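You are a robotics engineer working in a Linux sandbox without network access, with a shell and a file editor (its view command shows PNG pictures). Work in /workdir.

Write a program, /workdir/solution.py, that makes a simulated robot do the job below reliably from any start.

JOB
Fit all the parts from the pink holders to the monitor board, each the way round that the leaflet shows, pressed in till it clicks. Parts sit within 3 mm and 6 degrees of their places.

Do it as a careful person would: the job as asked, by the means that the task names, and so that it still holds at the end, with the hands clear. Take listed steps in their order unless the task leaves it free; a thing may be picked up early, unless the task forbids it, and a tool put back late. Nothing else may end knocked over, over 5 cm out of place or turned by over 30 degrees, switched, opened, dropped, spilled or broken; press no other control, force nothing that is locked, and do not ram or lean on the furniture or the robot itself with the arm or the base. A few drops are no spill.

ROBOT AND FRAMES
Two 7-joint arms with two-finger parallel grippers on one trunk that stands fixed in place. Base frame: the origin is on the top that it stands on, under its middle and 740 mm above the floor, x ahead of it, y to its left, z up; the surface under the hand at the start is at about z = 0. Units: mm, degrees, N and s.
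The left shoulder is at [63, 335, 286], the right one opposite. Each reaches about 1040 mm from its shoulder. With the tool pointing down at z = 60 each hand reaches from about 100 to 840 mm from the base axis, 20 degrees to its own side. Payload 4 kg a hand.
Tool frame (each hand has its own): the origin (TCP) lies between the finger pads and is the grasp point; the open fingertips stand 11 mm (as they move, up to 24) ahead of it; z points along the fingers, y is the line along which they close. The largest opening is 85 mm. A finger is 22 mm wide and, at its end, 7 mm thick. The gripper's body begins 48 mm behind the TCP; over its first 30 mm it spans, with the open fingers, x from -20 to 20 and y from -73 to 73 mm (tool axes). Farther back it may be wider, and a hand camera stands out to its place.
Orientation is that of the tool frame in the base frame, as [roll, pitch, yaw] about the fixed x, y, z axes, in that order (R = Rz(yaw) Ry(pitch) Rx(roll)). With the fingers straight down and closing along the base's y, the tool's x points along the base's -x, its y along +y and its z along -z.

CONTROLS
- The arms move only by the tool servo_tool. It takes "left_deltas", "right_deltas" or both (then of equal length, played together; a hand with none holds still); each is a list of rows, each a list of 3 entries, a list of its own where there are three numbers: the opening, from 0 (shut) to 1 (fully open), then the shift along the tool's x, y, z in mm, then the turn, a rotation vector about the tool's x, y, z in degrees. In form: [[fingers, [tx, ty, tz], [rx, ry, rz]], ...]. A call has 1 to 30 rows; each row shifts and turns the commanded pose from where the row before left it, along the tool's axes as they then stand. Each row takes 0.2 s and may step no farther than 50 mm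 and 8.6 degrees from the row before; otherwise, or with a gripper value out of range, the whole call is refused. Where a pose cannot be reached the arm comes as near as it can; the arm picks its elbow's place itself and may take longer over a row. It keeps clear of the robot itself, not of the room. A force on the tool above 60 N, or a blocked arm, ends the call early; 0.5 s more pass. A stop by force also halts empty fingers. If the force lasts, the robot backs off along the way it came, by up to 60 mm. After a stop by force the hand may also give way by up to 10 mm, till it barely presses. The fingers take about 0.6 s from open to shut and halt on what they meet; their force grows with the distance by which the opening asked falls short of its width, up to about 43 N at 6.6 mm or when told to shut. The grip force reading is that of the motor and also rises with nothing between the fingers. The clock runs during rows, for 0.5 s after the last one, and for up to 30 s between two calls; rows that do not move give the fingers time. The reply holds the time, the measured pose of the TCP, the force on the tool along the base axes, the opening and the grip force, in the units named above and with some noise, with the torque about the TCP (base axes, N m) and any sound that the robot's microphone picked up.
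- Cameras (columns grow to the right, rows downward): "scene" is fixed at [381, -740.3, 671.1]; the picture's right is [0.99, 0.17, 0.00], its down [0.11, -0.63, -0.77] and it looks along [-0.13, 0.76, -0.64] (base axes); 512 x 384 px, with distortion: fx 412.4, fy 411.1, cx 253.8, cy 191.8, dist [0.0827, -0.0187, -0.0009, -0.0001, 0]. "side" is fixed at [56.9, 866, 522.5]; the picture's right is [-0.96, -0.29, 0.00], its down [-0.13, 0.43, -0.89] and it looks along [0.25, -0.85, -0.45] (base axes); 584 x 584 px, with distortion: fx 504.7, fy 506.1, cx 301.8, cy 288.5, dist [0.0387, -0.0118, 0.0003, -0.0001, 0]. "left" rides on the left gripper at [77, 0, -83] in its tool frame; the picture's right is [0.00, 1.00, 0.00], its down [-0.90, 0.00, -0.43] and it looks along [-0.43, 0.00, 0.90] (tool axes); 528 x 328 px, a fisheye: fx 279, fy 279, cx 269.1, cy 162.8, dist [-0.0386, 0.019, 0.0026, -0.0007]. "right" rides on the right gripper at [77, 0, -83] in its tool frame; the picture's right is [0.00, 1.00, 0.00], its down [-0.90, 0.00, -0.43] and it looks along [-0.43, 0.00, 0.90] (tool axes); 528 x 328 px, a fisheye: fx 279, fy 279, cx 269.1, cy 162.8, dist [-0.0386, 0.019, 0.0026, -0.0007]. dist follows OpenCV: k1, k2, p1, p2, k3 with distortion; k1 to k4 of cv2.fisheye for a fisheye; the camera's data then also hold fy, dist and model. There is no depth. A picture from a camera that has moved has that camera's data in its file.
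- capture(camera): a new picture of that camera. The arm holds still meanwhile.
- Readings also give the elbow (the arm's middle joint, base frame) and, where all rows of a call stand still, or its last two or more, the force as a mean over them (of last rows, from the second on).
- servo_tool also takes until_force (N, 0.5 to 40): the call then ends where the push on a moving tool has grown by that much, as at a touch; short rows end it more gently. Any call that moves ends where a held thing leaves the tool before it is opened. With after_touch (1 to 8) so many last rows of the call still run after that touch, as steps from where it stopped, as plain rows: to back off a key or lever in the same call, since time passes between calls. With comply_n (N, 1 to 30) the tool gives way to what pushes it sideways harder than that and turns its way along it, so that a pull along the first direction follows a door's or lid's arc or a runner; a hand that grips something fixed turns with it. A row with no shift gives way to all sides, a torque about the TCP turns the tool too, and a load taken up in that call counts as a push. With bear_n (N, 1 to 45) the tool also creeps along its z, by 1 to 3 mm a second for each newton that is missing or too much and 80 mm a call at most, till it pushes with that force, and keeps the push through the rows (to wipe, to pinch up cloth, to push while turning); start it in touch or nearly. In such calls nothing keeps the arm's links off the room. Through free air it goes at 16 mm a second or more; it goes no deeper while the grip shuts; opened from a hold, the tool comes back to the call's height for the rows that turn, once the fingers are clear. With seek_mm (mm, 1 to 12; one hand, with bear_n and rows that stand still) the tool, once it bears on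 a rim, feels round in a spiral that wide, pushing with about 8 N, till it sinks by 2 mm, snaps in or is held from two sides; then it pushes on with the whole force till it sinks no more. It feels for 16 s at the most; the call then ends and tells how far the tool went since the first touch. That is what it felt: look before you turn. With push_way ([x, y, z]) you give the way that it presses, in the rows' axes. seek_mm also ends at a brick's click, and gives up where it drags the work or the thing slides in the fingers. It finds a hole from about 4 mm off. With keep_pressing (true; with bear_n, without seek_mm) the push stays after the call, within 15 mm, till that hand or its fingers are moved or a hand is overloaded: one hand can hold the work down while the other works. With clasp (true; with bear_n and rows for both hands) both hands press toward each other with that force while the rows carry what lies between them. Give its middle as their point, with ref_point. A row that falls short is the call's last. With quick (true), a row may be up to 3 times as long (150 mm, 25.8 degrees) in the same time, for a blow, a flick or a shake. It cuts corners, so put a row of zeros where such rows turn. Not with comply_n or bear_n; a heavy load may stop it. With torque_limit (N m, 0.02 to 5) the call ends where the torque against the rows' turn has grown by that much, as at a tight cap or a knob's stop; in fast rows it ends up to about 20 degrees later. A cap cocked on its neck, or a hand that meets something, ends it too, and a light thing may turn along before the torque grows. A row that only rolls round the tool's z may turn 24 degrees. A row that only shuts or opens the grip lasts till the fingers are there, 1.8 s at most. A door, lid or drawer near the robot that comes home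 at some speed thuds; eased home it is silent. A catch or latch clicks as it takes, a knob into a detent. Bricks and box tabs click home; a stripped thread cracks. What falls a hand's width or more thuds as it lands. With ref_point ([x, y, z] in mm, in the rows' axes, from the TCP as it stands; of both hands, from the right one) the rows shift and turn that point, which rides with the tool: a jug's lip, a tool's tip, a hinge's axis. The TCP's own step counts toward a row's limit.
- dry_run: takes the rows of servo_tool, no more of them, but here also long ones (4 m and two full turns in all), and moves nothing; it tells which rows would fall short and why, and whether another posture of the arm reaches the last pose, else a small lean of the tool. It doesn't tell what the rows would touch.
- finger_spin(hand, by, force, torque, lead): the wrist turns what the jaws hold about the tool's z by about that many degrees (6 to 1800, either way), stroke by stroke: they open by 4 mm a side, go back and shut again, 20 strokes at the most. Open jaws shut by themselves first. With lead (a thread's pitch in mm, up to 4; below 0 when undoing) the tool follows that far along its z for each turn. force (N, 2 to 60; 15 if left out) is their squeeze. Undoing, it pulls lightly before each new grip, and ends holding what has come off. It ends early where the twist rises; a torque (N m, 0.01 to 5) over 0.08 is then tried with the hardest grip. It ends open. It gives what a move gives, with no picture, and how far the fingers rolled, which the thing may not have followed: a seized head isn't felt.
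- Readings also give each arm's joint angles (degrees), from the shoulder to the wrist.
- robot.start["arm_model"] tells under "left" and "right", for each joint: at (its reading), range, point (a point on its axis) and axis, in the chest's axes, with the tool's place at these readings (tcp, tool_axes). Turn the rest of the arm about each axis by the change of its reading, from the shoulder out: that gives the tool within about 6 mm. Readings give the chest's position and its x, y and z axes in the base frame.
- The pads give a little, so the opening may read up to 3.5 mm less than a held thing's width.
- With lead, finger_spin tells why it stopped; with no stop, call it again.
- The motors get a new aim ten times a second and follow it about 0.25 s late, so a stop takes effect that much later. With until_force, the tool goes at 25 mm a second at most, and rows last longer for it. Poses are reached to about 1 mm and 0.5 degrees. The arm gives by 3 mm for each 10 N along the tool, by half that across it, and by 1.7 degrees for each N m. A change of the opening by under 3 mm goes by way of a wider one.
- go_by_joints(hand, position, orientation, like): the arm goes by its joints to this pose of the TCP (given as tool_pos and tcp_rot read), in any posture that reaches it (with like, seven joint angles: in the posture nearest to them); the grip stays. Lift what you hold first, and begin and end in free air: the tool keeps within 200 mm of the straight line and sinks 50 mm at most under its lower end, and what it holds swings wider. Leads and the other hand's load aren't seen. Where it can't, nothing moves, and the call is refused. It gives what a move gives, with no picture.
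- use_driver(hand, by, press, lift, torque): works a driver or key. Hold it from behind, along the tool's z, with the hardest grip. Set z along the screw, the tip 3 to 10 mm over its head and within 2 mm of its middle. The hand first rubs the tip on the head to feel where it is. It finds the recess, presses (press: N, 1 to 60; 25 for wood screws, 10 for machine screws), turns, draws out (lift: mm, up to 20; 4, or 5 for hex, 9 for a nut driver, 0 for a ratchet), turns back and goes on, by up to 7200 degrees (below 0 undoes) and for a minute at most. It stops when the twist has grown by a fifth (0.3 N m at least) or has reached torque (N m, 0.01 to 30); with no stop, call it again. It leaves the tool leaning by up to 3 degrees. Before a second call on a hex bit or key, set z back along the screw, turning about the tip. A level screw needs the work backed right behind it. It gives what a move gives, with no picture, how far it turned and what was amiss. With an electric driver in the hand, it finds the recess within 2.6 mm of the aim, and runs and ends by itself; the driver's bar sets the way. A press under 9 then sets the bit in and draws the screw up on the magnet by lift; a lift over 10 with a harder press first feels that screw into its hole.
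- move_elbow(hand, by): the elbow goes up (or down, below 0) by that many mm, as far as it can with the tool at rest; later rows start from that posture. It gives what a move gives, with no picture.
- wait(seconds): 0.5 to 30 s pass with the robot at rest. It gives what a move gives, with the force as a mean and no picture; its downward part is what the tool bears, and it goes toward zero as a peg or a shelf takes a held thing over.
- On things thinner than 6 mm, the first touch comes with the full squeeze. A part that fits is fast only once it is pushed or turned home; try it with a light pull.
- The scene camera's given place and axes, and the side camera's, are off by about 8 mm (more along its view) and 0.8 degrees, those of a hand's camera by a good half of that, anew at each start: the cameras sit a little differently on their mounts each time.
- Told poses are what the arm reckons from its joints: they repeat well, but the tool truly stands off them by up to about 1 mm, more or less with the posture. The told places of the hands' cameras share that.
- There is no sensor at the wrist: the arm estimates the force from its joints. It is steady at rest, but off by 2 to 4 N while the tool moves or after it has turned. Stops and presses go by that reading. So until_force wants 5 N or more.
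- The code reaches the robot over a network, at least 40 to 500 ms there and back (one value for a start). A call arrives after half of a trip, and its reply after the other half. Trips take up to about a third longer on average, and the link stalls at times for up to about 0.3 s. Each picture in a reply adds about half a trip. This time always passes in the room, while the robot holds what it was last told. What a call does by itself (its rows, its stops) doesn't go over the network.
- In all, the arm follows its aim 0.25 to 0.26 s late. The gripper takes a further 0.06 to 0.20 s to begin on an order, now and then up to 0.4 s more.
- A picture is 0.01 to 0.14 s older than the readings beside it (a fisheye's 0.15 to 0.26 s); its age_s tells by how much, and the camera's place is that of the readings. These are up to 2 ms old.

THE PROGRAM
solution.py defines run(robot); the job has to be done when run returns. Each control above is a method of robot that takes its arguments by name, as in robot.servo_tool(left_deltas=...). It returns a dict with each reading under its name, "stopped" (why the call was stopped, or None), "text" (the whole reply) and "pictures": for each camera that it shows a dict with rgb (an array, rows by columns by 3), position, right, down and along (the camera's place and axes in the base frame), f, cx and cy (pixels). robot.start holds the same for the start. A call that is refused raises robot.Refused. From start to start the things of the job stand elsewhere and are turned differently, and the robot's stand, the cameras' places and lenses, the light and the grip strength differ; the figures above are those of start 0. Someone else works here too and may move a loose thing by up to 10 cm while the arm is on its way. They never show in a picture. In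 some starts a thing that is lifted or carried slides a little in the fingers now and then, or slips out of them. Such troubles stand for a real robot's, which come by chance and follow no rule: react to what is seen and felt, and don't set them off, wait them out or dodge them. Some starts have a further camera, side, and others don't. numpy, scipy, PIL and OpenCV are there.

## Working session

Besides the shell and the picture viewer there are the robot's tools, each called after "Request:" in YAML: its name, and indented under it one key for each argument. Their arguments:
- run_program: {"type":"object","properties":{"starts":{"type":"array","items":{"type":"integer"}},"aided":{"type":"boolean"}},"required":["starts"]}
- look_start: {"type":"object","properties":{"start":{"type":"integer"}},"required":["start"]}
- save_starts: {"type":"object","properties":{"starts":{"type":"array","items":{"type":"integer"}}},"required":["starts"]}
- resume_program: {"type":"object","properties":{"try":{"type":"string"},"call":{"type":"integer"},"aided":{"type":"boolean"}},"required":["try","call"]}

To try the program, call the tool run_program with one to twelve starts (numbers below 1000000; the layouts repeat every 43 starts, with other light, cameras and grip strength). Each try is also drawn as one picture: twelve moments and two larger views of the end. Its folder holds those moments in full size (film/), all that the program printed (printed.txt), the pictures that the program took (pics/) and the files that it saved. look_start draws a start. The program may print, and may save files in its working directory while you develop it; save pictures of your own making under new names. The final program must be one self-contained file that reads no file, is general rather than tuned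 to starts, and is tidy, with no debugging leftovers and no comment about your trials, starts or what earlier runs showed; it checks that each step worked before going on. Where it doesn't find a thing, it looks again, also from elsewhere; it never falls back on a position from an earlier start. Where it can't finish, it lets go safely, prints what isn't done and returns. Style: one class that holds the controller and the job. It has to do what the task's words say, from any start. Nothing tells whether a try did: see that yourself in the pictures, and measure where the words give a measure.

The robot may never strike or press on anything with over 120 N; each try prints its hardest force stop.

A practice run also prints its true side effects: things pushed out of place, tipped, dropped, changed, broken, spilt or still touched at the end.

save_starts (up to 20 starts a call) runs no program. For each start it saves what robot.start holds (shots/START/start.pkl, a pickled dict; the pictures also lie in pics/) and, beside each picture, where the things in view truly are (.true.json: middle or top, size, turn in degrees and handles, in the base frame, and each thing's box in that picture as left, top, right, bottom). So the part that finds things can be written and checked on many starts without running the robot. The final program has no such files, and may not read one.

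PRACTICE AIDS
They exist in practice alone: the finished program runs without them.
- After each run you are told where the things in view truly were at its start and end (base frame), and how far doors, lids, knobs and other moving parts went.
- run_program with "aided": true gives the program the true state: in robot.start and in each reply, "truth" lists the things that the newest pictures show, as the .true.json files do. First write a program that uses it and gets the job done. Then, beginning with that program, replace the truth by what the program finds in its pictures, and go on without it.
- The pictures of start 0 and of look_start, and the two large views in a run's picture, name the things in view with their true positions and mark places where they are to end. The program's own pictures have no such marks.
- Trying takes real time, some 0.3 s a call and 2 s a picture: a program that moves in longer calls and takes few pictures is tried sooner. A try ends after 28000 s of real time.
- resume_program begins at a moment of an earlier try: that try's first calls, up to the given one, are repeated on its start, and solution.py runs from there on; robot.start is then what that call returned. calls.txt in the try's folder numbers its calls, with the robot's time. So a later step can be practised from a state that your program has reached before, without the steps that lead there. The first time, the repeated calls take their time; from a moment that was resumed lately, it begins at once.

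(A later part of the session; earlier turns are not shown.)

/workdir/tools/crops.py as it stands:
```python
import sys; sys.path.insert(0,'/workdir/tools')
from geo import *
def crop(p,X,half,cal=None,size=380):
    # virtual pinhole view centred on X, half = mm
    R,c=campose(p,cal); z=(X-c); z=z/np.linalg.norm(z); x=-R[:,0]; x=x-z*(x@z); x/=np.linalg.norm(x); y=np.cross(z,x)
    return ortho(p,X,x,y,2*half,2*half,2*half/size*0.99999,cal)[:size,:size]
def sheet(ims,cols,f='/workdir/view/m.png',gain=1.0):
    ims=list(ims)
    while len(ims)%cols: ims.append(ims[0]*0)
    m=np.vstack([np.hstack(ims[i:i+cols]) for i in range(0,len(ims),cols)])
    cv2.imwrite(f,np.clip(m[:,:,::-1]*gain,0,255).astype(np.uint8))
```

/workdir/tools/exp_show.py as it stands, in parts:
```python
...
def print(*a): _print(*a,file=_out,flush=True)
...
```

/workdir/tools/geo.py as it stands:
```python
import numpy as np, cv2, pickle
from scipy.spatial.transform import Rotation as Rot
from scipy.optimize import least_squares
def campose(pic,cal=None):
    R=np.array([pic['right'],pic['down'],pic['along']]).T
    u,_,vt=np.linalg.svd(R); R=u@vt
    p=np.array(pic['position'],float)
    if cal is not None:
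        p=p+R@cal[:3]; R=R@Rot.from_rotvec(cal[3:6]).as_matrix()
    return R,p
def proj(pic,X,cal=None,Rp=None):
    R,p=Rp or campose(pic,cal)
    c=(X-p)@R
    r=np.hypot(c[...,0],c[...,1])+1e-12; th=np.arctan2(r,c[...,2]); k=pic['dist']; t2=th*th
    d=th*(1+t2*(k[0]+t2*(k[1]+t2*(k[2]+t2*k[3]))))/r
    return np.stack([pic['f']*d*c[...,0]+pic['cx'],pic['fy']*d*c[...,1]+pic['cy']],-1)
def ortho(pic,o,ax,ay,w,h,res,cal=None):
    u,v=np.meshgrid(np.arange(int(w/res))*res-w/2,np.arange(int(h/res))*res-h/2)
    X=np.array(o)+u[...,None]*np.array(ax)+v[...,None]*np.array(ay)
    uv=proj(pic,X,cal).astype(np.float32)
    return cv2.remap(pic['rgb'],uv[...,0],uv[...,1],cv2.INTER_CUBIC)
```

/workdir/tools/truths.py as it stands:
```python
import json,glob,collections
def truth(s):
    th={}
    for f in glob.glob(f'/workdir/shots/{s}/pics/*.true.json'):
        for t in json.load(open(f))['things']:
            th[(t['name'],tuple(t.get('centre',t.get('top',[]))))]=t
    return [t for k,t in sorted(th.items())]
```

View /workdir/view/m.png

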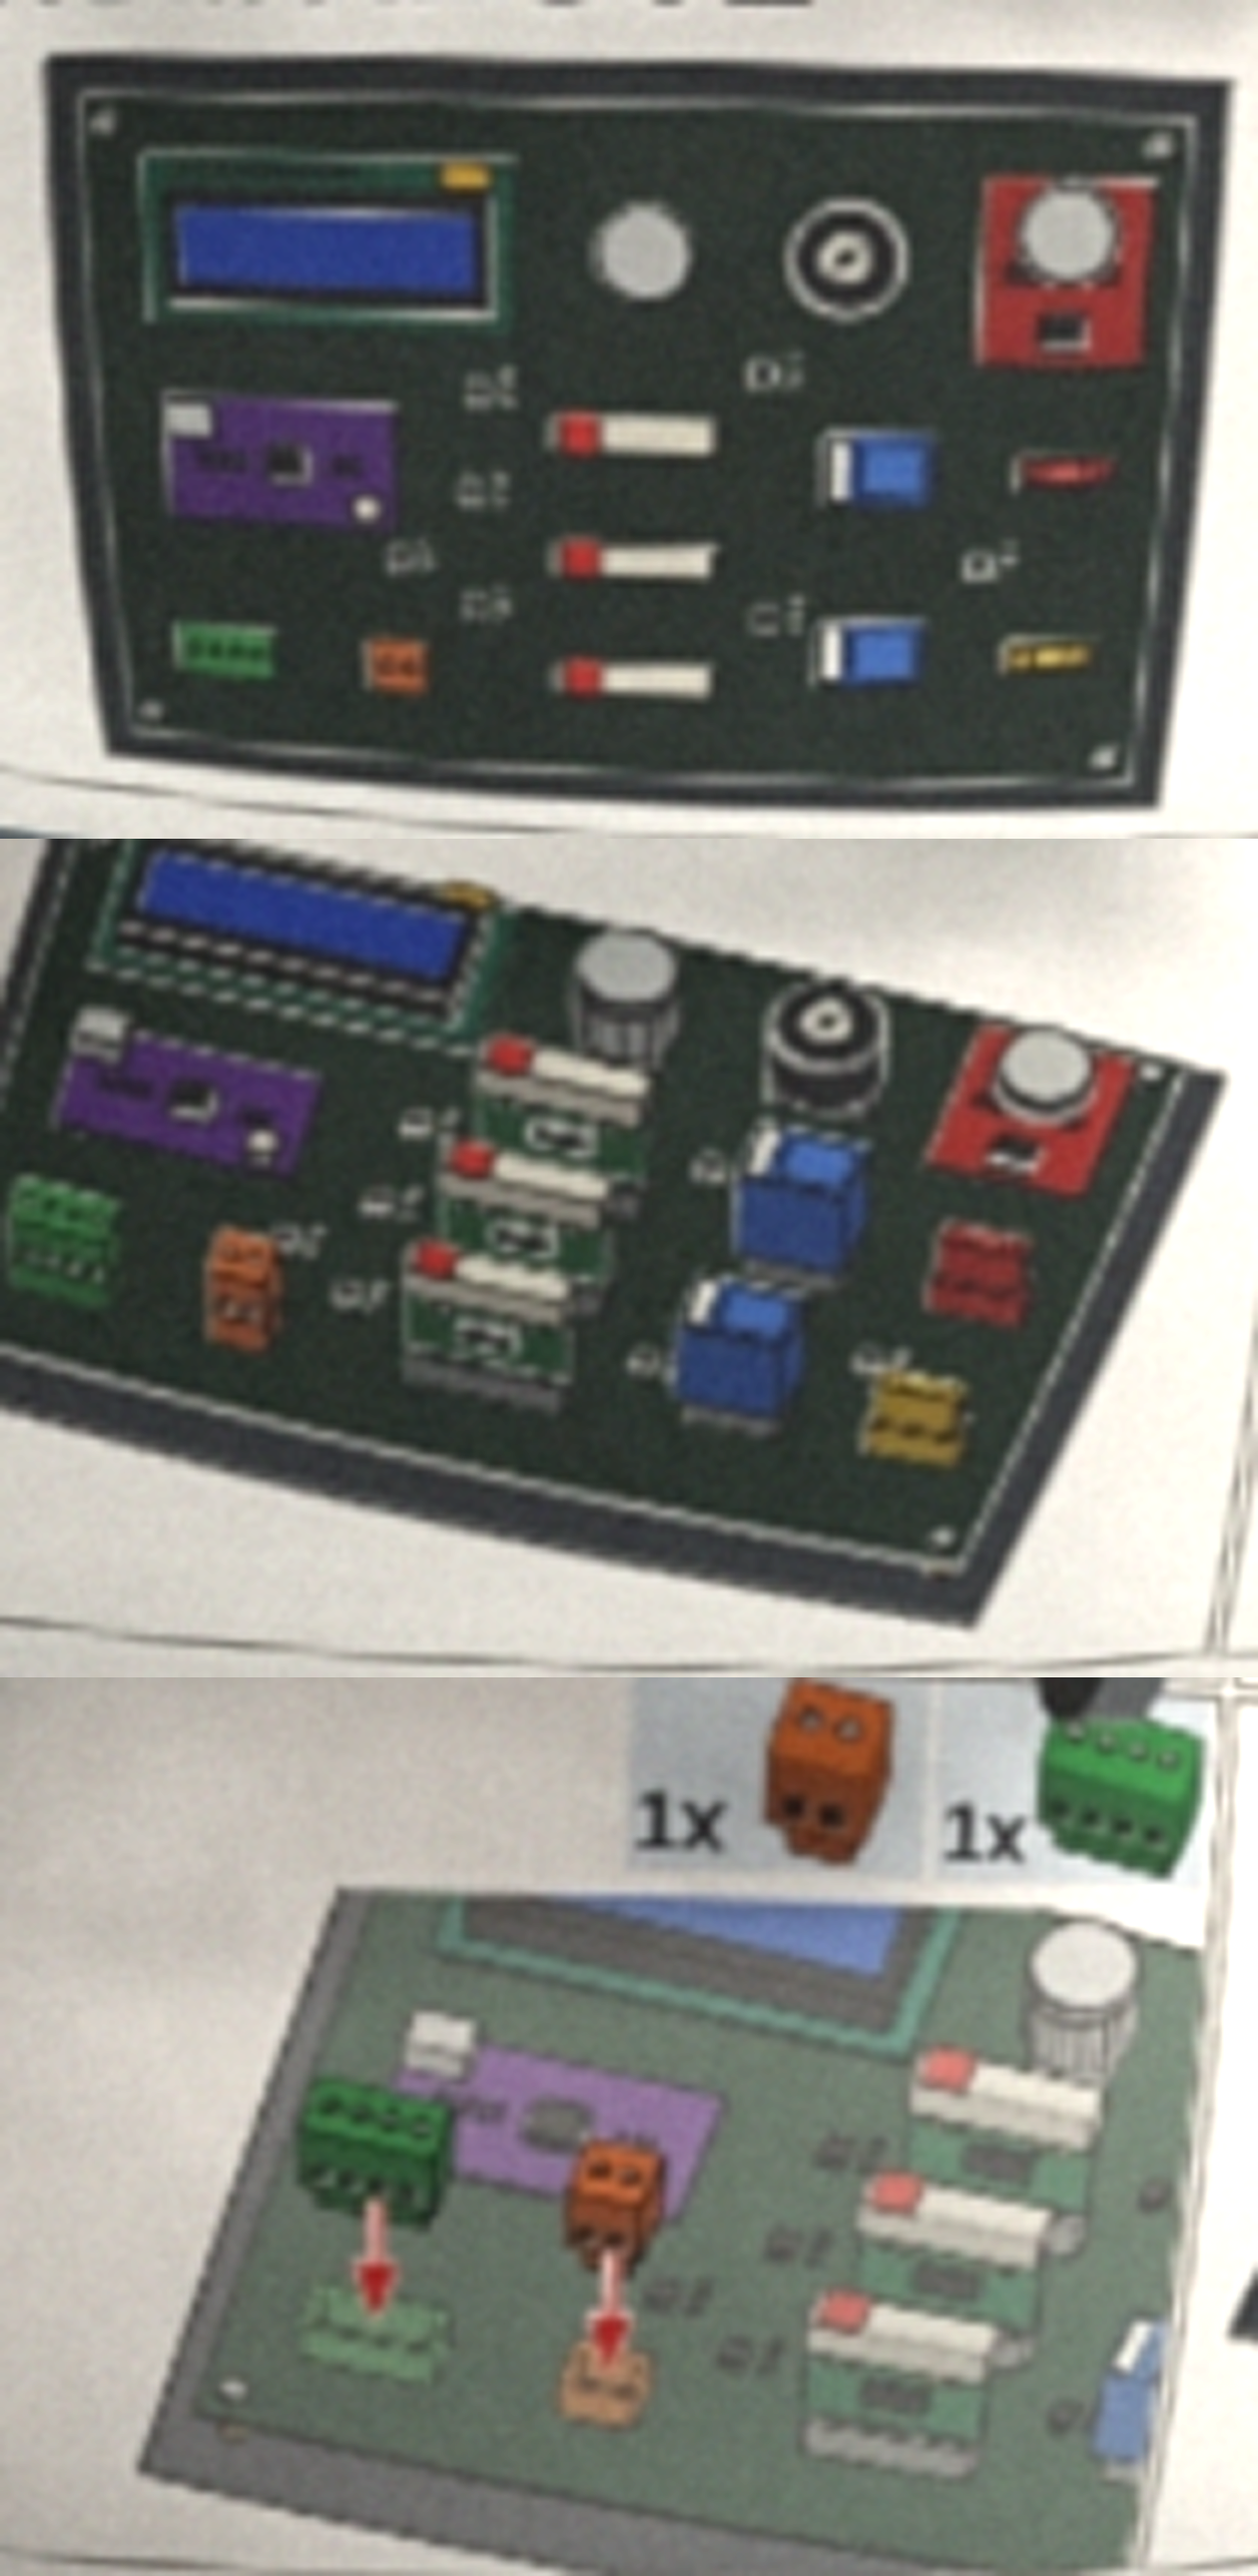

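```bash
cd /workdir
python3 - <<'E'
import sys; sys.path.insert(0,'/workdir/tools')
from truths import *
for t in truth(8): print(t)
E
cat > tools/calrun.py <<'E'
import sys; sys.path.insert(0,'/workdir/tools')
from geo import *
from scipy.ndimage import map_coordinates
P=pickle.load(open('/workdir/tools/cal11.pkl','rb'))[2]
RB=np.array([[0,1,0],[-1,0,0],[0,0,1.]])
def samples():
    X=[];N=[]
    for i,(x,y,z,w,h) in enumerate(P):
        if i==1: continue
        for (nx,ny) in ((1,0),(-1,0),(0,1),(0,-1)):
            l=h if nx else w
            for t in np.linspace(-.35,.35,max(3,int(l/3))):
                X.append([x+nx*w/2+abs(ny)*t*w,y+ny*h/2+abs(nx)*t*h,z]);N.append([nx,ny,0])
    return np.array(X)@RB.T,np.array(N)@RB.T
def calib(V,B):
    X,N=samples(); X=X+B; cal=np.zeros(6); n_=len(V); dv=np.zeros((n_,3))
    G=[cv2.GaussianBlur(p['rgb'].astype(np.float32).max(2),(0,0),0.6) for p in V]
    for it,rng in enumerate((9,7,5,4,3,2,2,1.5)):
        obs=[]
        for k,(p,g) in enumerate(zip(V,G)):
            uv=proj(p,X+dv[k],cal); T=np.cross(N,[0,0,1.]); t=proj(p,X+dv[k]+T*.1,cal)-uv; n=np.stack([t[:,1],-t[:,0]],1); n/=np.linalg.norm(n,axis=1)[:,None]
            n*=np.sign(((proj(p,X+dv[k]+N*.1,cal)-uv)*n).sum(1))[:,None]
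            s=np.arange(-rng,rng+.01,.1); q=uv[:,None]+s[None,:,None]*n[:,None]
            f=lambda q: map_coordinates(g,[q[...,1],q[...,0]],order=3,mode='nearest')
            d=f(q-.5*n[:,None])-f(q+.5*n[:,None]); j=d.argmax(1)
            ok=(d.max(1)>5)&(j>0)&(j<len(s)-1)&(uv[:,0]>8)&(uv[:,0]<520)&(uv[:,1]>8)&(uv[:,1]<320)
            obs.append((ok,q[np.arange(len(j)),j],n))
        def res(x):
            c=x[:6]; d=x[6:].reshape(-1,3); r=[]
            for k,(p,(ok,q,n)) in enumerate(zip(V,obs)): r.append(((proj(p,X+d[k],c)-q)*n).sum(1)[ok])
            return np.concatenate(r+[d.ravel()*3])
        o=least_squares(res,np.r_[cal,dv.ravel()],loss='cauchy',f_scale=max(.3,rng/6),x_scale='jac',max_nfev=15)
        cal=o.x[:6]; dv=o.x[6:].reshape(-1,3)
    print(len(o.fun),np.median(abs(o.fun)).round(3),cal[:3].round(2),np.degrees(cal[3:]).round(2),dv.round(2).tolist())
    return cal
if __name__=='__main__':
    from truths import truth
    C={}
    for r in ('012_start8','012_start14','009_start11','008_start11','008_start30'):
        L=pickle.load(open(f'/workdir/runs/{r}/log.pkl','rb'))
        B=np.array([t for t in truth(int(r.split('start')[1])) if t['name']=='monitor main board'][0]['centre'])*[1,1,0]
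        C[r]=calib([l[1] for l in L if l[0]=='board'],B)
    pickle.dump(C,open('/workdir/tools/cals.pkl','wb'))
E
python3 tools/calrun.py
```

```text
{'name': 'blue relay', 'centre': [499.0, 344.0, 17.0], 'size': [23.0, 16.0, 33.0], 'yaw': 1.0, 'tilt': 0, 'foot_top_z': [0.0, 33.0], 'box': [142, 145, 158, 165]}
{'name': 'blue relay', 'centre': [516.0, -208.0, 17.0], 'size': [23.0, 16.0, 33.0], 'yaw': 21.0, 'tilt': 0, 'foot_top_z': [0.0, 33.0], 'box': [-24, 158, -12, 172]}
{'name': 'cell sensing card', 'centre': [325.0, 327.0, 26.0], 'size': [34.0, 8.0, 37.0], 'yaw': -90.0, 'tilt': 0, 'foot_top_z': [7.0, 44.0], 'box': [109, 42, 139, 53]}
{'name': 'cell sensing card', 'centre': [338.0, -249.0, 26.0], 'size': [34.0, 8.0, 37.0], 'yaw': -97.0, 'tilt': 0, 'foot_top_z': [7.0, 44.0]}
{'name': 'cell sensing card', 'centre': [399.0, -256.0, 26.0], 'size': [34.0, 8.0, 37.0], 'yaw': 83.0, 'tilt': 0, 'foot_top_z': [7.0, 44.0], 'box': [-42, 121, -34, 128]}
{'name': 'display module', 'centre': [245.0, 375.0, 10.0], 'size': [80.0, 36.0, 19.0], 'yaw': -141.0, 'tilt': 0, 'foot_top_z': [0.0, 19.0], 'box': [124, -42, 189, 23]}
{'name': 'green terminal plug', 'centre': [226.0, 9.0, 12.0], 'size': [23.0, 12.0, 23.0], 'yaw': 57.0, 'tilt': 0, 'foot_top_z': [0.0, 23.0], 'box': [-8, 18, 11, 40]}
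{'name': 'monitor board leaflet', 'centre': [608.0, 53.0, 133.0], 'size': [420.0, 193.0, 265.0], 'yaw': -92.0, 'tilt': 0, 'foot_top_z': [0.0, 265.0], 'box': [-43, 156, 156, 356]}
{'name': 'monitor main board', 'centre': [355.0, 55.0, 19.0], 'size': [244.0, 164.0, 37.0], 'yaw': -90.0, 'tilt': 0, 'foot_top_z': [0.0, 37.0], 'box': [-22, 25, 87, 134]}
{'name': 'orange terminal plug', 'centre': [389.0, 353.0, 17.0], 'size': [13.0, 12.0, 23.0], 'yaw': 72.0, 'tilt': 0, 'foot_top_z': [5.0, 28.0], 'box': [140, 80, 153, 93]}
{'name': 'purple controller module', 'centre': [390.0, 420.0, 9.0], 'size': [52.0, 28.0, 18.0], 'yaw': -13.0, 'tilt': 0, 'foot_top_z': [0.0, 18.0], 'box': [178, 63, 203, 103]}
{'name': 'red blade fuse', 'centre': [210.0, 132.0, 2.0], 'size': [19.0, 5.0, 19.0], 'yaw': 7.0, 'tilt': 88, 'foot_top_z': [-1.0, 5.0], 'box': [33, -3, 49, 15]}
{'name': 'red clock module', 'centre': [189.0, -149.0, 12.0], 'size': [34.0, 38.0, 17.0], 'yaw': 130.0, 'tilt': 38, 'foot_top_z': [-7.0, 32.0]}
{'name': 'round black buzzer', 'centre': [163.0, 291.0, 11.0], 'size': [23.0, 23.0, 21.0], 'yaw': -121.0, 'tilt': 0, 'foot_top_z': [0.0, 21.0], 'box': [95, -59, 120, -36]}
{'name': 'silver knob', 'centre': [194.0, -52.0, 9.0], 'size': [20.0, 20.0, 17.0], 'yaw': 29.0, 'tilt': 0, 'foot_top_z': [0.0, 17.0], 'box': [-21, 13, -4, 33]}
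{'name': 'yellow blade fuse', 'centre': [367.0, -176.0, 7.0], 'size': [19.0, 5.0, 19.0], 'yaw': 108.0, 'tilt': 88, 'foot_top_z': [4.0, 10.0], 'box': [-29, 101, -22, 112]}
1239 0.188 [ 0.06 -2.31 -4.08] [-0.12 -0.34 -0.13] [[-1.42, 0.08, -0.02], [-0.71, 0.03, -0.1], [0.0, 0.69, 0.05], [0.04, 0.25, 0.28]]
1230 0.101 [1.7  1.97 4.75] [ 0.31 -0.12  0.47] [[-0.79, -0.22, 0.0], [-0.44, -0.01, -0.0], [-0.32, 0.52, -0.09], [-0.04, -0.01, 0.07]]
1245 0.102 [-0.38 -1.9  10.21] [-0.56  0.19  0.33] [[-0.3, 0.31, -0.02], [0.06, 0.04, 0.12], [-0.02, -0.04, 0.02], [0.06, -0.29, -0.02]]
1246 0.102 [-0.29 -1.7  10.25] [-0.55  0.18  0.32] [[-0.04, 0.28, 0.01], [-0.22, 0.19, 0.05], [0.03, 0.05, -0.14], [0.02, 0.03, 0.01]]
1236 0.103 [-1.1  -0.45 -2.43] [-0.11 -0.03  0.21] [[-0.97, -1.04, -0.28], [-0.22, -0.33, 0.0], [-0.62, 0.4, 0.0], [-0.01, 0.02, 0.01]]
```

```bash
cd /workdir && python3 - <<'E'
import sys; sys.path.insert(0,'/workdir/tools')
from crops import *
C=pickle.load(open('tools/cals.pkl','rb'))
ims=[]
for r,ids,half in (('012_start8',range(17,22),35),('012_start14',range(8,13),30),('012_start8',range(23,28),22),('012_start8',range(35,40),22)):
    L=pickle.load(open(f'runs/{r}/log.pkl','rb'))
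    for i in ids: ims.append(crop(L[i][1],np.array([400,0,260.]),half,C[r]))
sheet(ims,5,gain=1.3)
E
```

```text
(no output)
```

View /workdir/view/m.png

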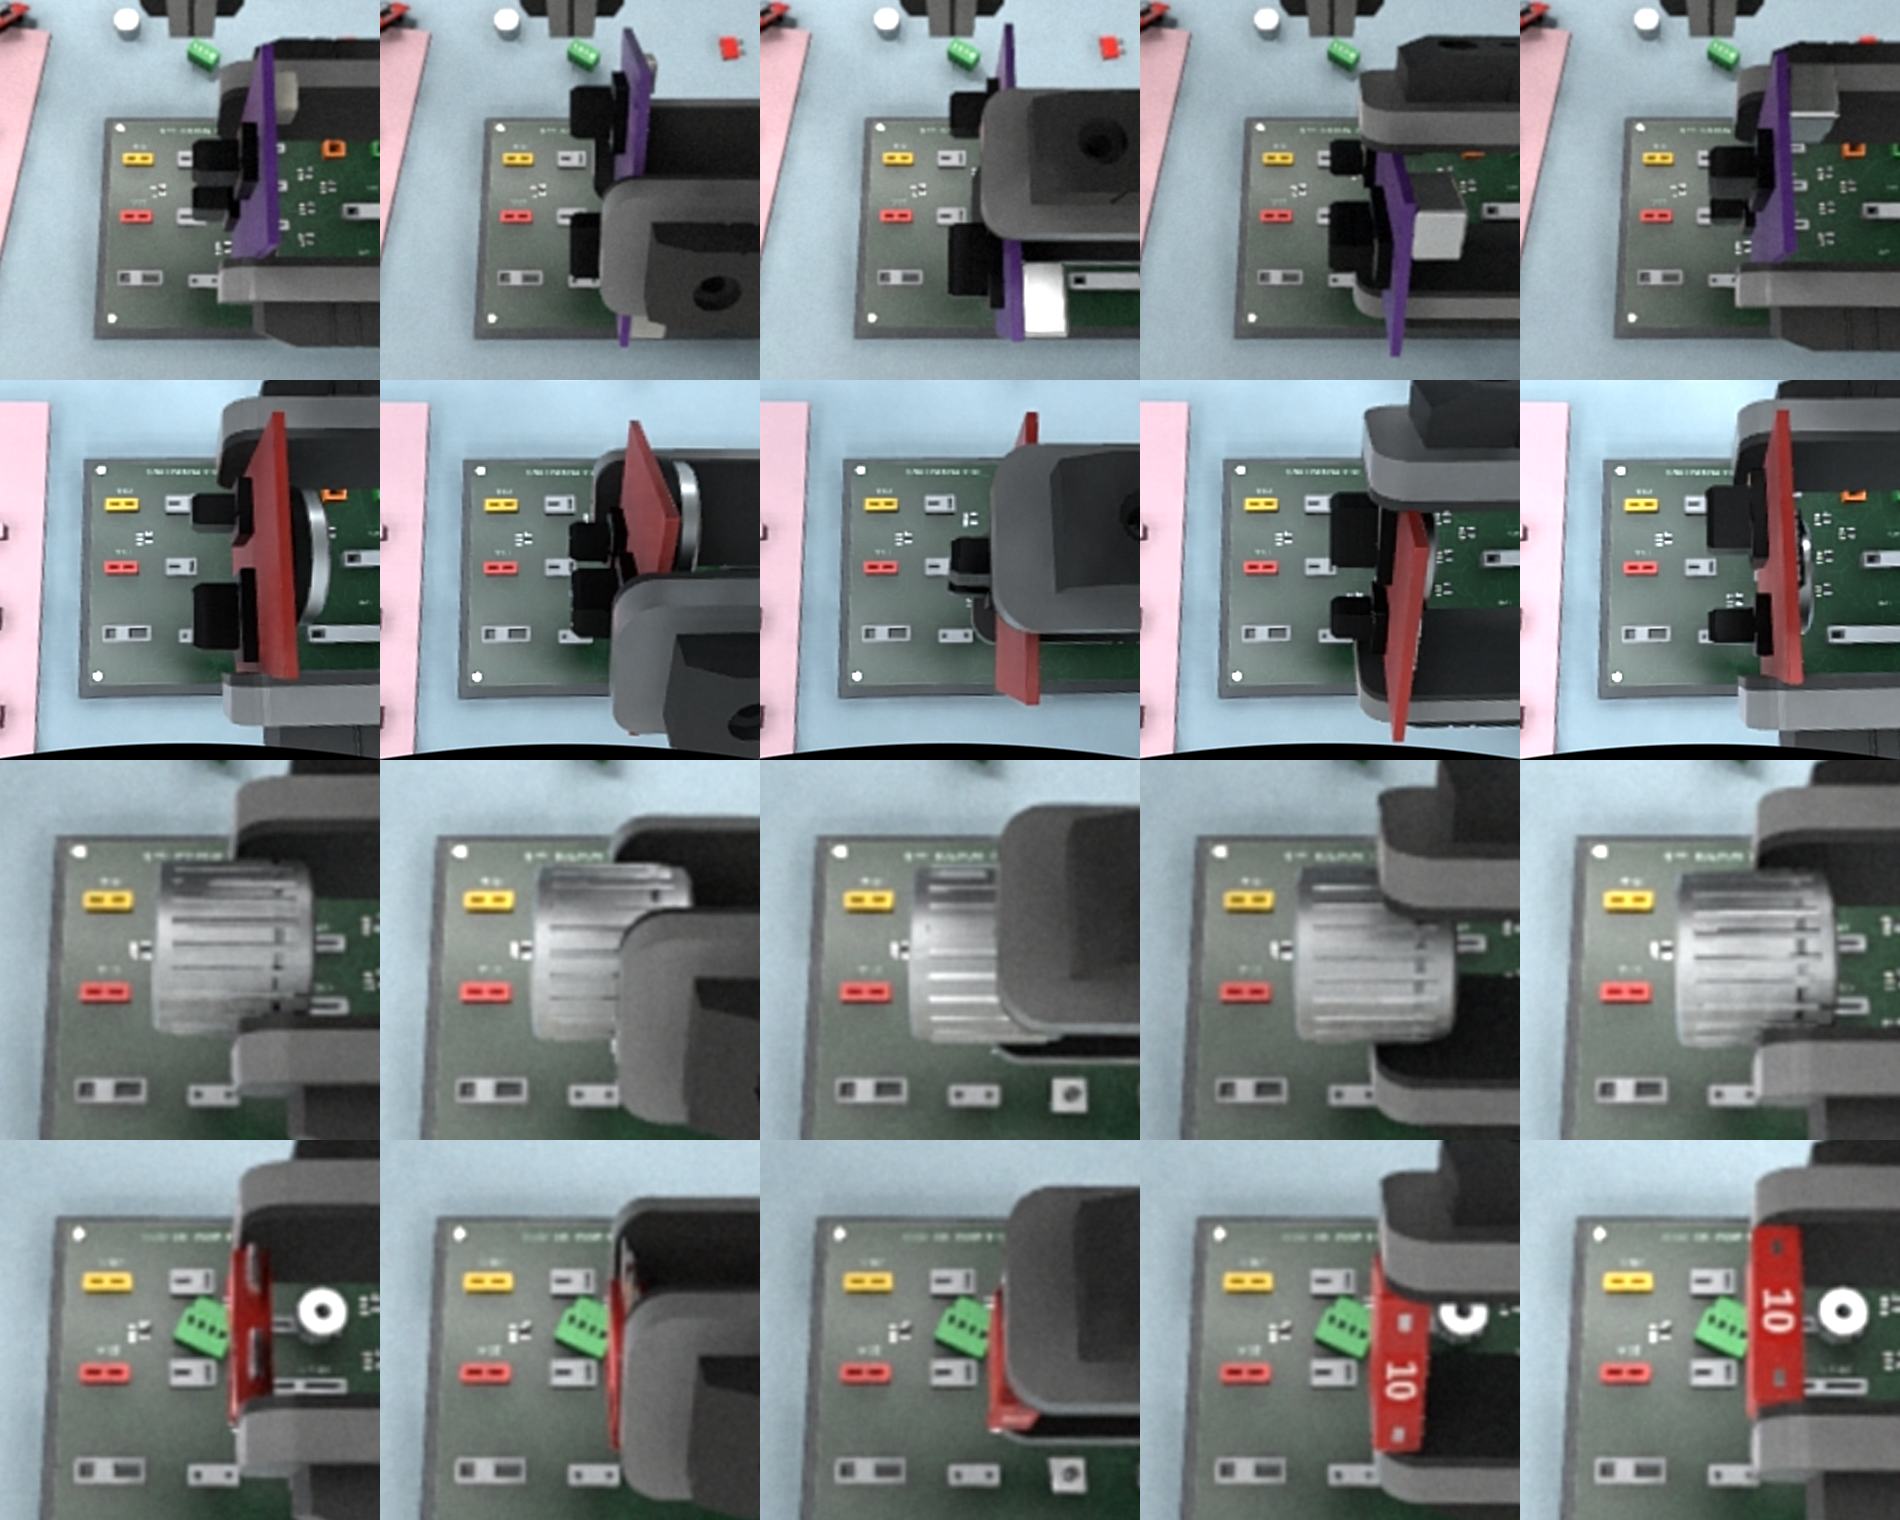

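```bash
cd /workdir && python3 - <<'E'
import sys; sys.path.insert(0,'/workdir/tools')
from crops import *
C=pickle.load(open('tools/cals.pkl','rb'))
ims=[]
for r,ids,half in (('009_start11',range(9,14),22),('009_start11',range(21,26),35),('009_start11',range(27,32),45),('009_start11',range(33,38),28)):
    L=pickle.load(open(f'runs/{r}/log.pkl','rb'))
    for i in ids: ims.append(crop(L[i][1],np.array([400,-(8 if half in(35,28) else 0),260.]),half,C[r]))
sheet(ims,5,gain=1.3)
E
```

```text
(no output)
```

View /workdir/view/m.png

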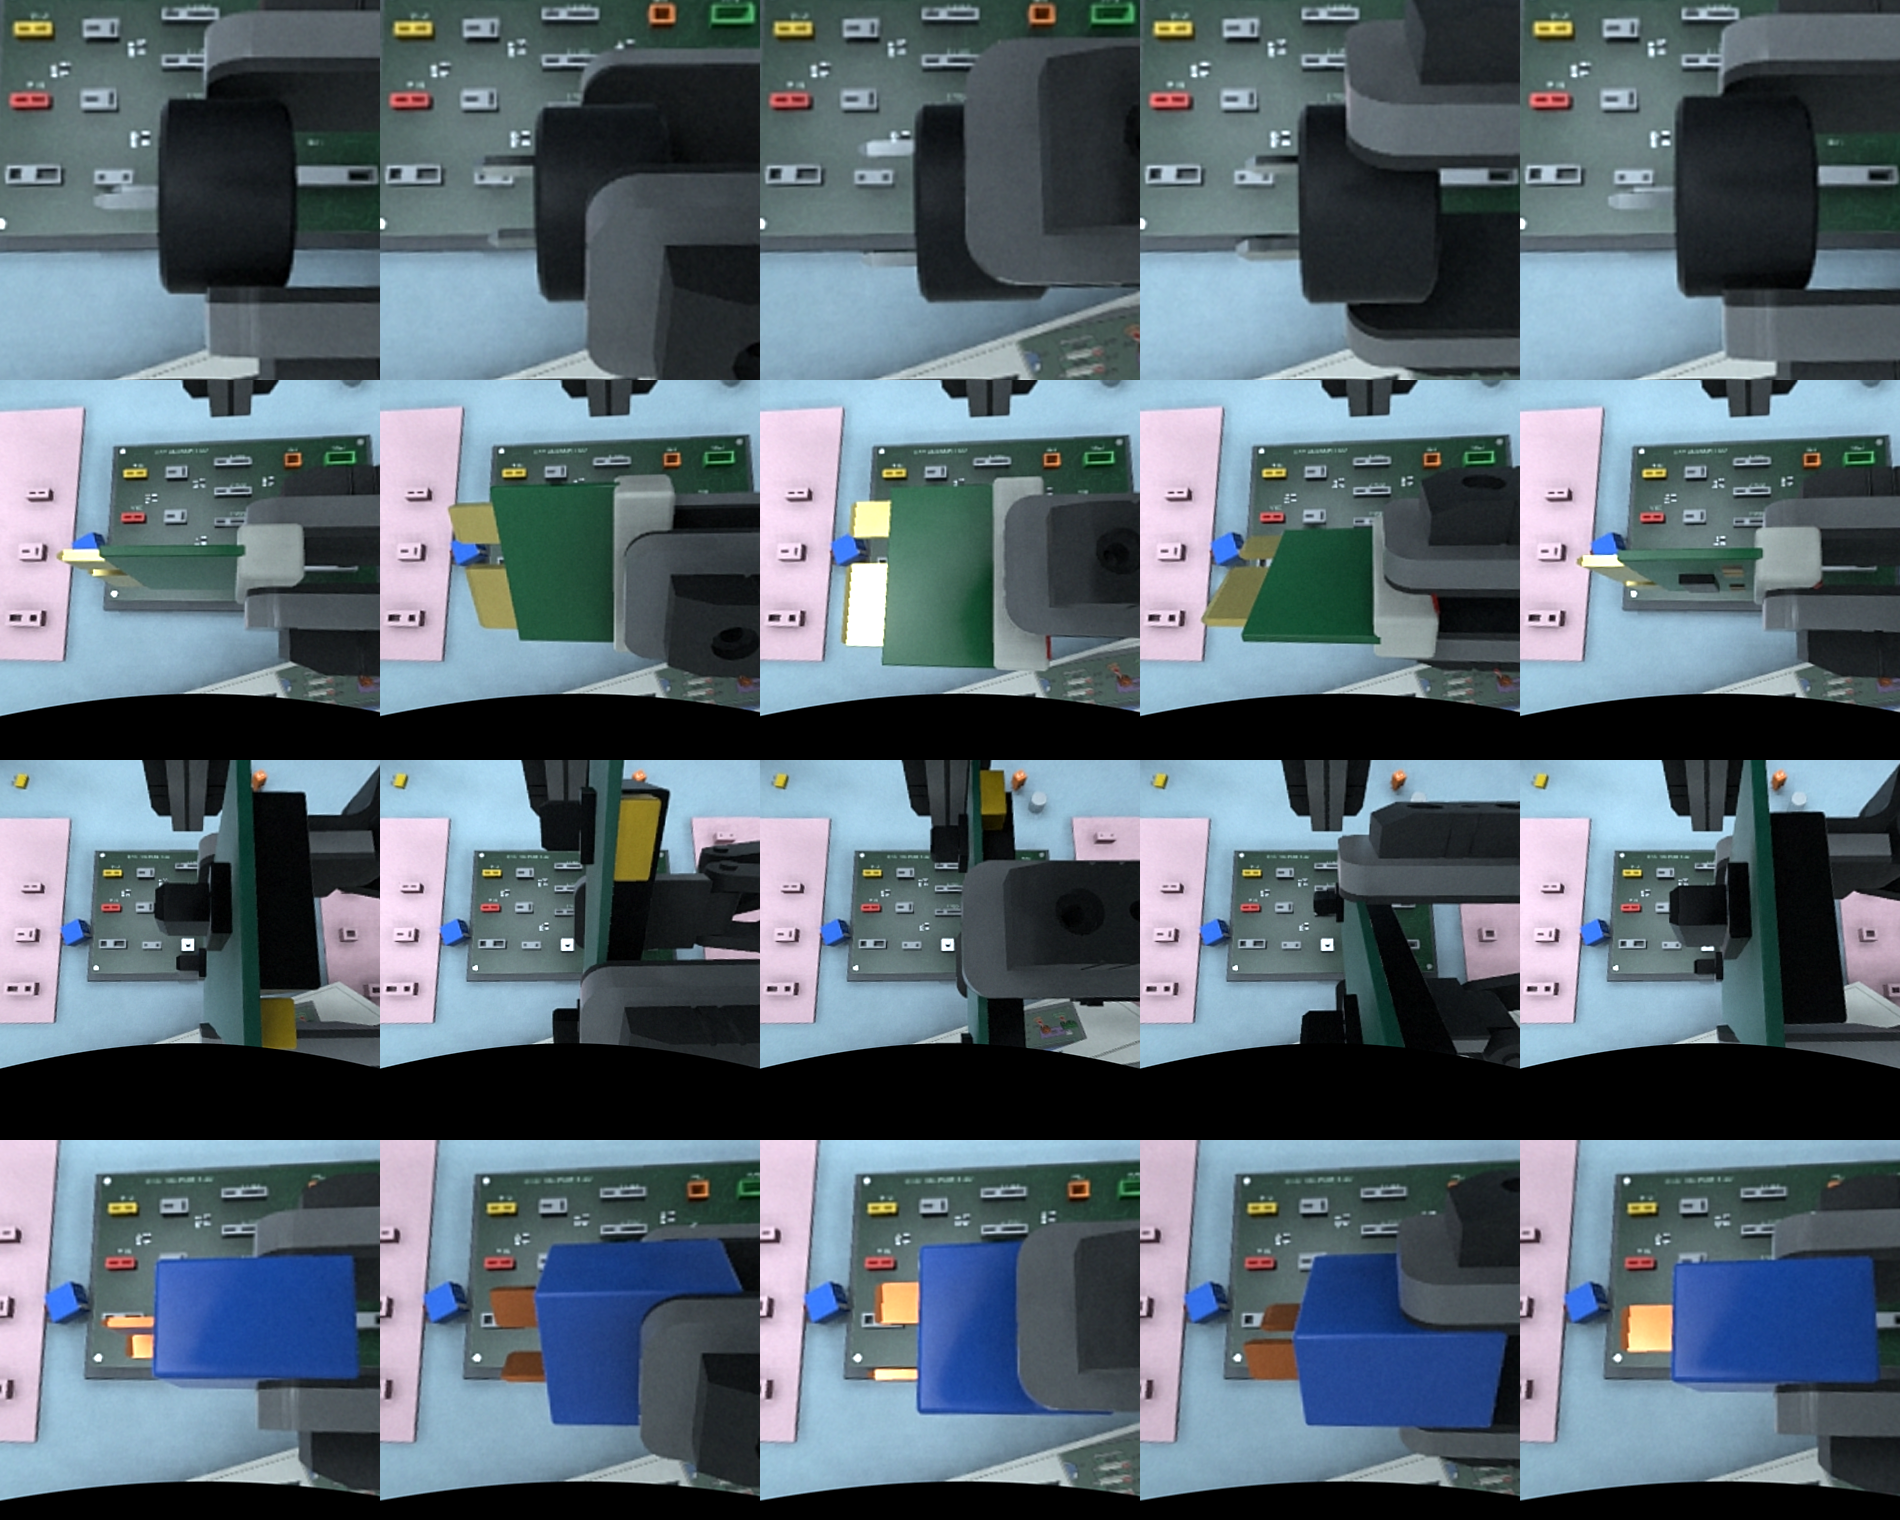

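```bash
cd /workdir && python3 - <<'E'
import sys; sys.path.insert(0,'/workdir/tools')
from crops import *
from truths import truth
C=pickle.load(open('tools/cals.pkl','rb'))
ims=[]
for r in ('008_start11','008_start30','009_start11','012_start14','012_start8'):
    L=pickle.load(open(f'runs/{r}/log.pkl','rb')); T=truth(int(r.split('start')[1]))
    for n,p,l in L:
        if n.endswith(' top'):
            R,c=campose(p,C[r]); nm=n[:-4]
            ts=[np.array(t['centre']) for t in T if nm in t['name']]
            X=min(ts,key=lambda X:np.linalg.norm(np.cross(X-c,R[:,2])))
            im=crop(p,X,30 if 'clock' in n else 22,C[r],size=320).copy(); cv2.putText(im,r[-7:]+nm[:12],(3,14),0,.45,(255,0,0),1); ims.append(im)
sheet(ims,6,gain=1.2)
E
```

```text
(no output)
```

View /workdir/view/m.png

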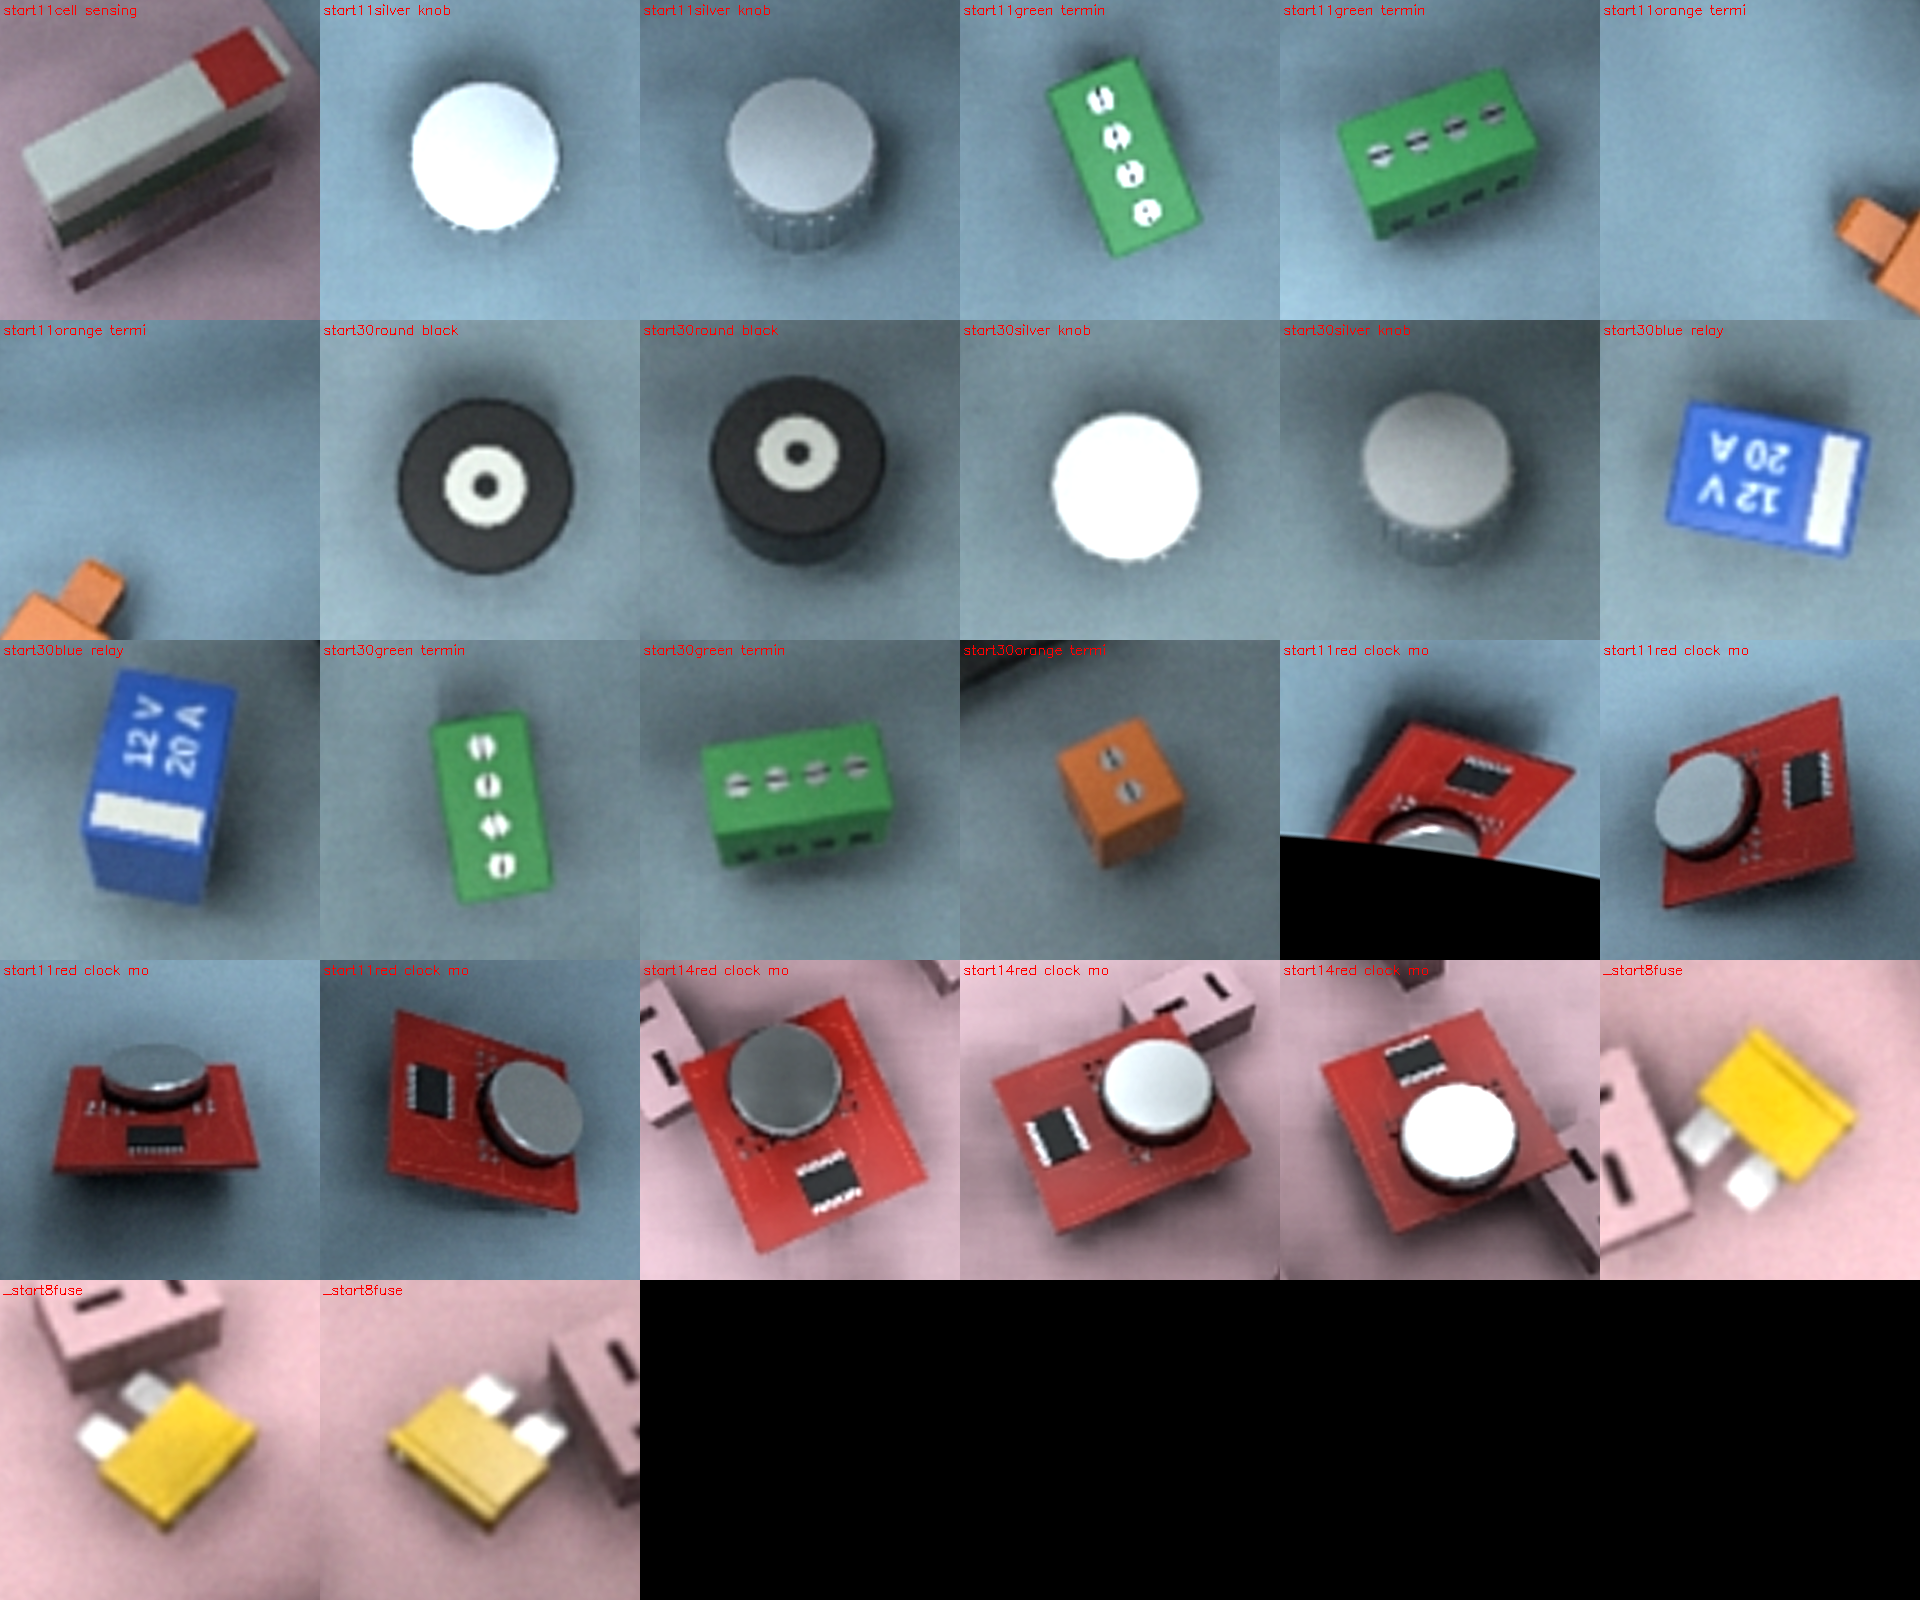

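```bash
cd /workdir && python3 - <<'E'
import sys; sys.path.insert(0,'/workdir/tools')
from truths import *
import math
for s in range(43):
    T=[t for t in truth(s) if not t['name'].startswith('monitor') and 'holder' not in t['name']]
    up=[t for t in T if t['tilt']<3 and 'card' not in t['name'] and t['centre'][0]>150 and t['centre'][0]<480 and math.hypot(t['centre'][0]-60,abs(t['centre'][1])-330)>150]
    print(s,len(T),len(up),[t['name'].split()[-1 if 'module' not in t['name'] else -2][:5] for t in up],'|',[(t['name'].split()[-1 if 'module' not in t['name'] else -2][:5],t['tilt']) for t in T if t['tilt']>=3 and 'fuse' not in t['name']])
E
```

```text
0 14 6 ['relay', 'relay', 'plug', 'contr', 'buzze', 'knob'] | [('clock', 29)]
1 14 6 ['relay', 'relay', 'displ', 'plug', 'buzze', 'knob'] | [('contr', 38), ('clock', 29)]
2 14 5 ['relay', 'relay', 'displ', 'plug', 'buzze'] | [('clock', 29)]Traceback (most recent call last):
  File "<stdin>", line 6, in <module>
KeyError: 'tilt'
```

```bash
cd /workdir && python3 - <<'E'
import sys; sys.path.insert(0,'/workdir/tools')
from truths import *
import math
for s in range(43):
    T=[t for t in truth(s) if not t['name'].startswith('monitor') and 'holder' not in t['name'] and 'tilt' in t]
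    up=[t for t in T if t['tilt']<3 and 'card' not in t['name'] and t['centre'][0]>150 and t['centre'][0]<480 and math.hypot(t['centre'][0]-60,abs(t['centre'][1])-330)>150]
    nm=lambda t:t['name'].replace('terminal plug','').replace('module','').split()[-1][:5]
    print(s,len(T),len(up),*[nm(t) for t in up],'|',*[f"{nm(t)}{t['tilt']}" for t in T if t['tilt']>=3 and 'fuse' not in t['name']])
print([t for t in truth(3) if 'tilt' not in t])
E
```

```text
0 14 6 relay relay orang contr buzze knob | clock29
1 14 6 relay relay displ orang buzze knob | contr38 clock29
2 14 5 relay relay displ orang buzze | clock29
3 14 6 relay relay displ green orang contr | clock29 buzze33
4 14 6 relay displ green orang contr buzze | relay90 clock29
5 14 4 relay orang buzze knob | displ46 contr38 clock29
6 14 4 relay orang contr buzze | relay90 displ29 clock29
7 14 5 relay green orang contr buzze | clock29
8 14 5 displ green orang contr knob | clock38
9 14 7 relay relay green orang contr buzze knob | clock29
10 14 4 relay green orang buzze | contr11 clock29
11 14 4 displ orang buzze knob | relay74 clock29
12 14 4 relay green contr knob | displ5 clock29
13 14 7 relay relay green orang contr buzze knob | clock29
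14 14 5 relay relay orang contr clock | displ22 buzze90
15 14 5 displ green orang buzze knob | clock28
16 14 4 relay displ orang contr | clock29
17 14 5 relay green contr buzze knob | relay90 clock29
18 14 5 relay displ green buzze knob | contr38 clock29
19 14 4 relay displ green buzze | contr9 clock29
20 14 4 relay green orang knob | contr33 clock29
21 14 5 relay green orang buzze knob | clock29
22 14 4 relay displ orang contr | green90 clock29 knob20
23 14 4 relay displ green clock | buzze90
24 14 4 green orang buzze knob | relay90 contr11 clock29
25 14 0 | relay90 displ29 green6 clock29
26 14 5 relay relay orang contr knob | clock29 buzze165
27 14 5 relay relay green orang buzze | clock31 knob25
28 14 4 green orang contr knob | relay90 clock29
29 14 3 relay displ knob | relay90 green90 clock29 buzze90
30 14 8 relay relay displ green orang contr buzze knob | clock29
31 14 3 displ orang buzze | green90 clock29
32 14 3 relay relay green | displ29 clock29 knob20
33 14 4 relay relay orang buzze | clock44
34 14 2 relay orang | contr9 clock29 buzze90
35 14 3 displ buzze knob | relay90 contr3 clock29
36 14 6 relay relay green orang buzze knob | displ20 contr7 clock29
37 14 5 relay relay green orang buzze | displ5 contr6 clock29
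38 14 5 relay relay orang buzze knob | contr19 clock29
39 14 5 relay relay orang contr buzze | displ5 clock44
40 14 4 relay displ green buzze | clock15
41 14 7 relay relay green orang contr buzze knob | clock29
42 14 6 relay displ green orang buzze knob | clock29
[{'name': 'door lever', 'centre': [772.0, 712.0, 281.0], 'handles': [[694.0, 742.0, 282.0]], 'moves': 'turns', 'axis': [-1.0, 0.0, 0.0], 'pivot': [752.0, 672.0, 280.0], 'now': -0.0, 'shut_open': [0.0, 40.0], 'box': [402, 386, 452, 418]}]
```

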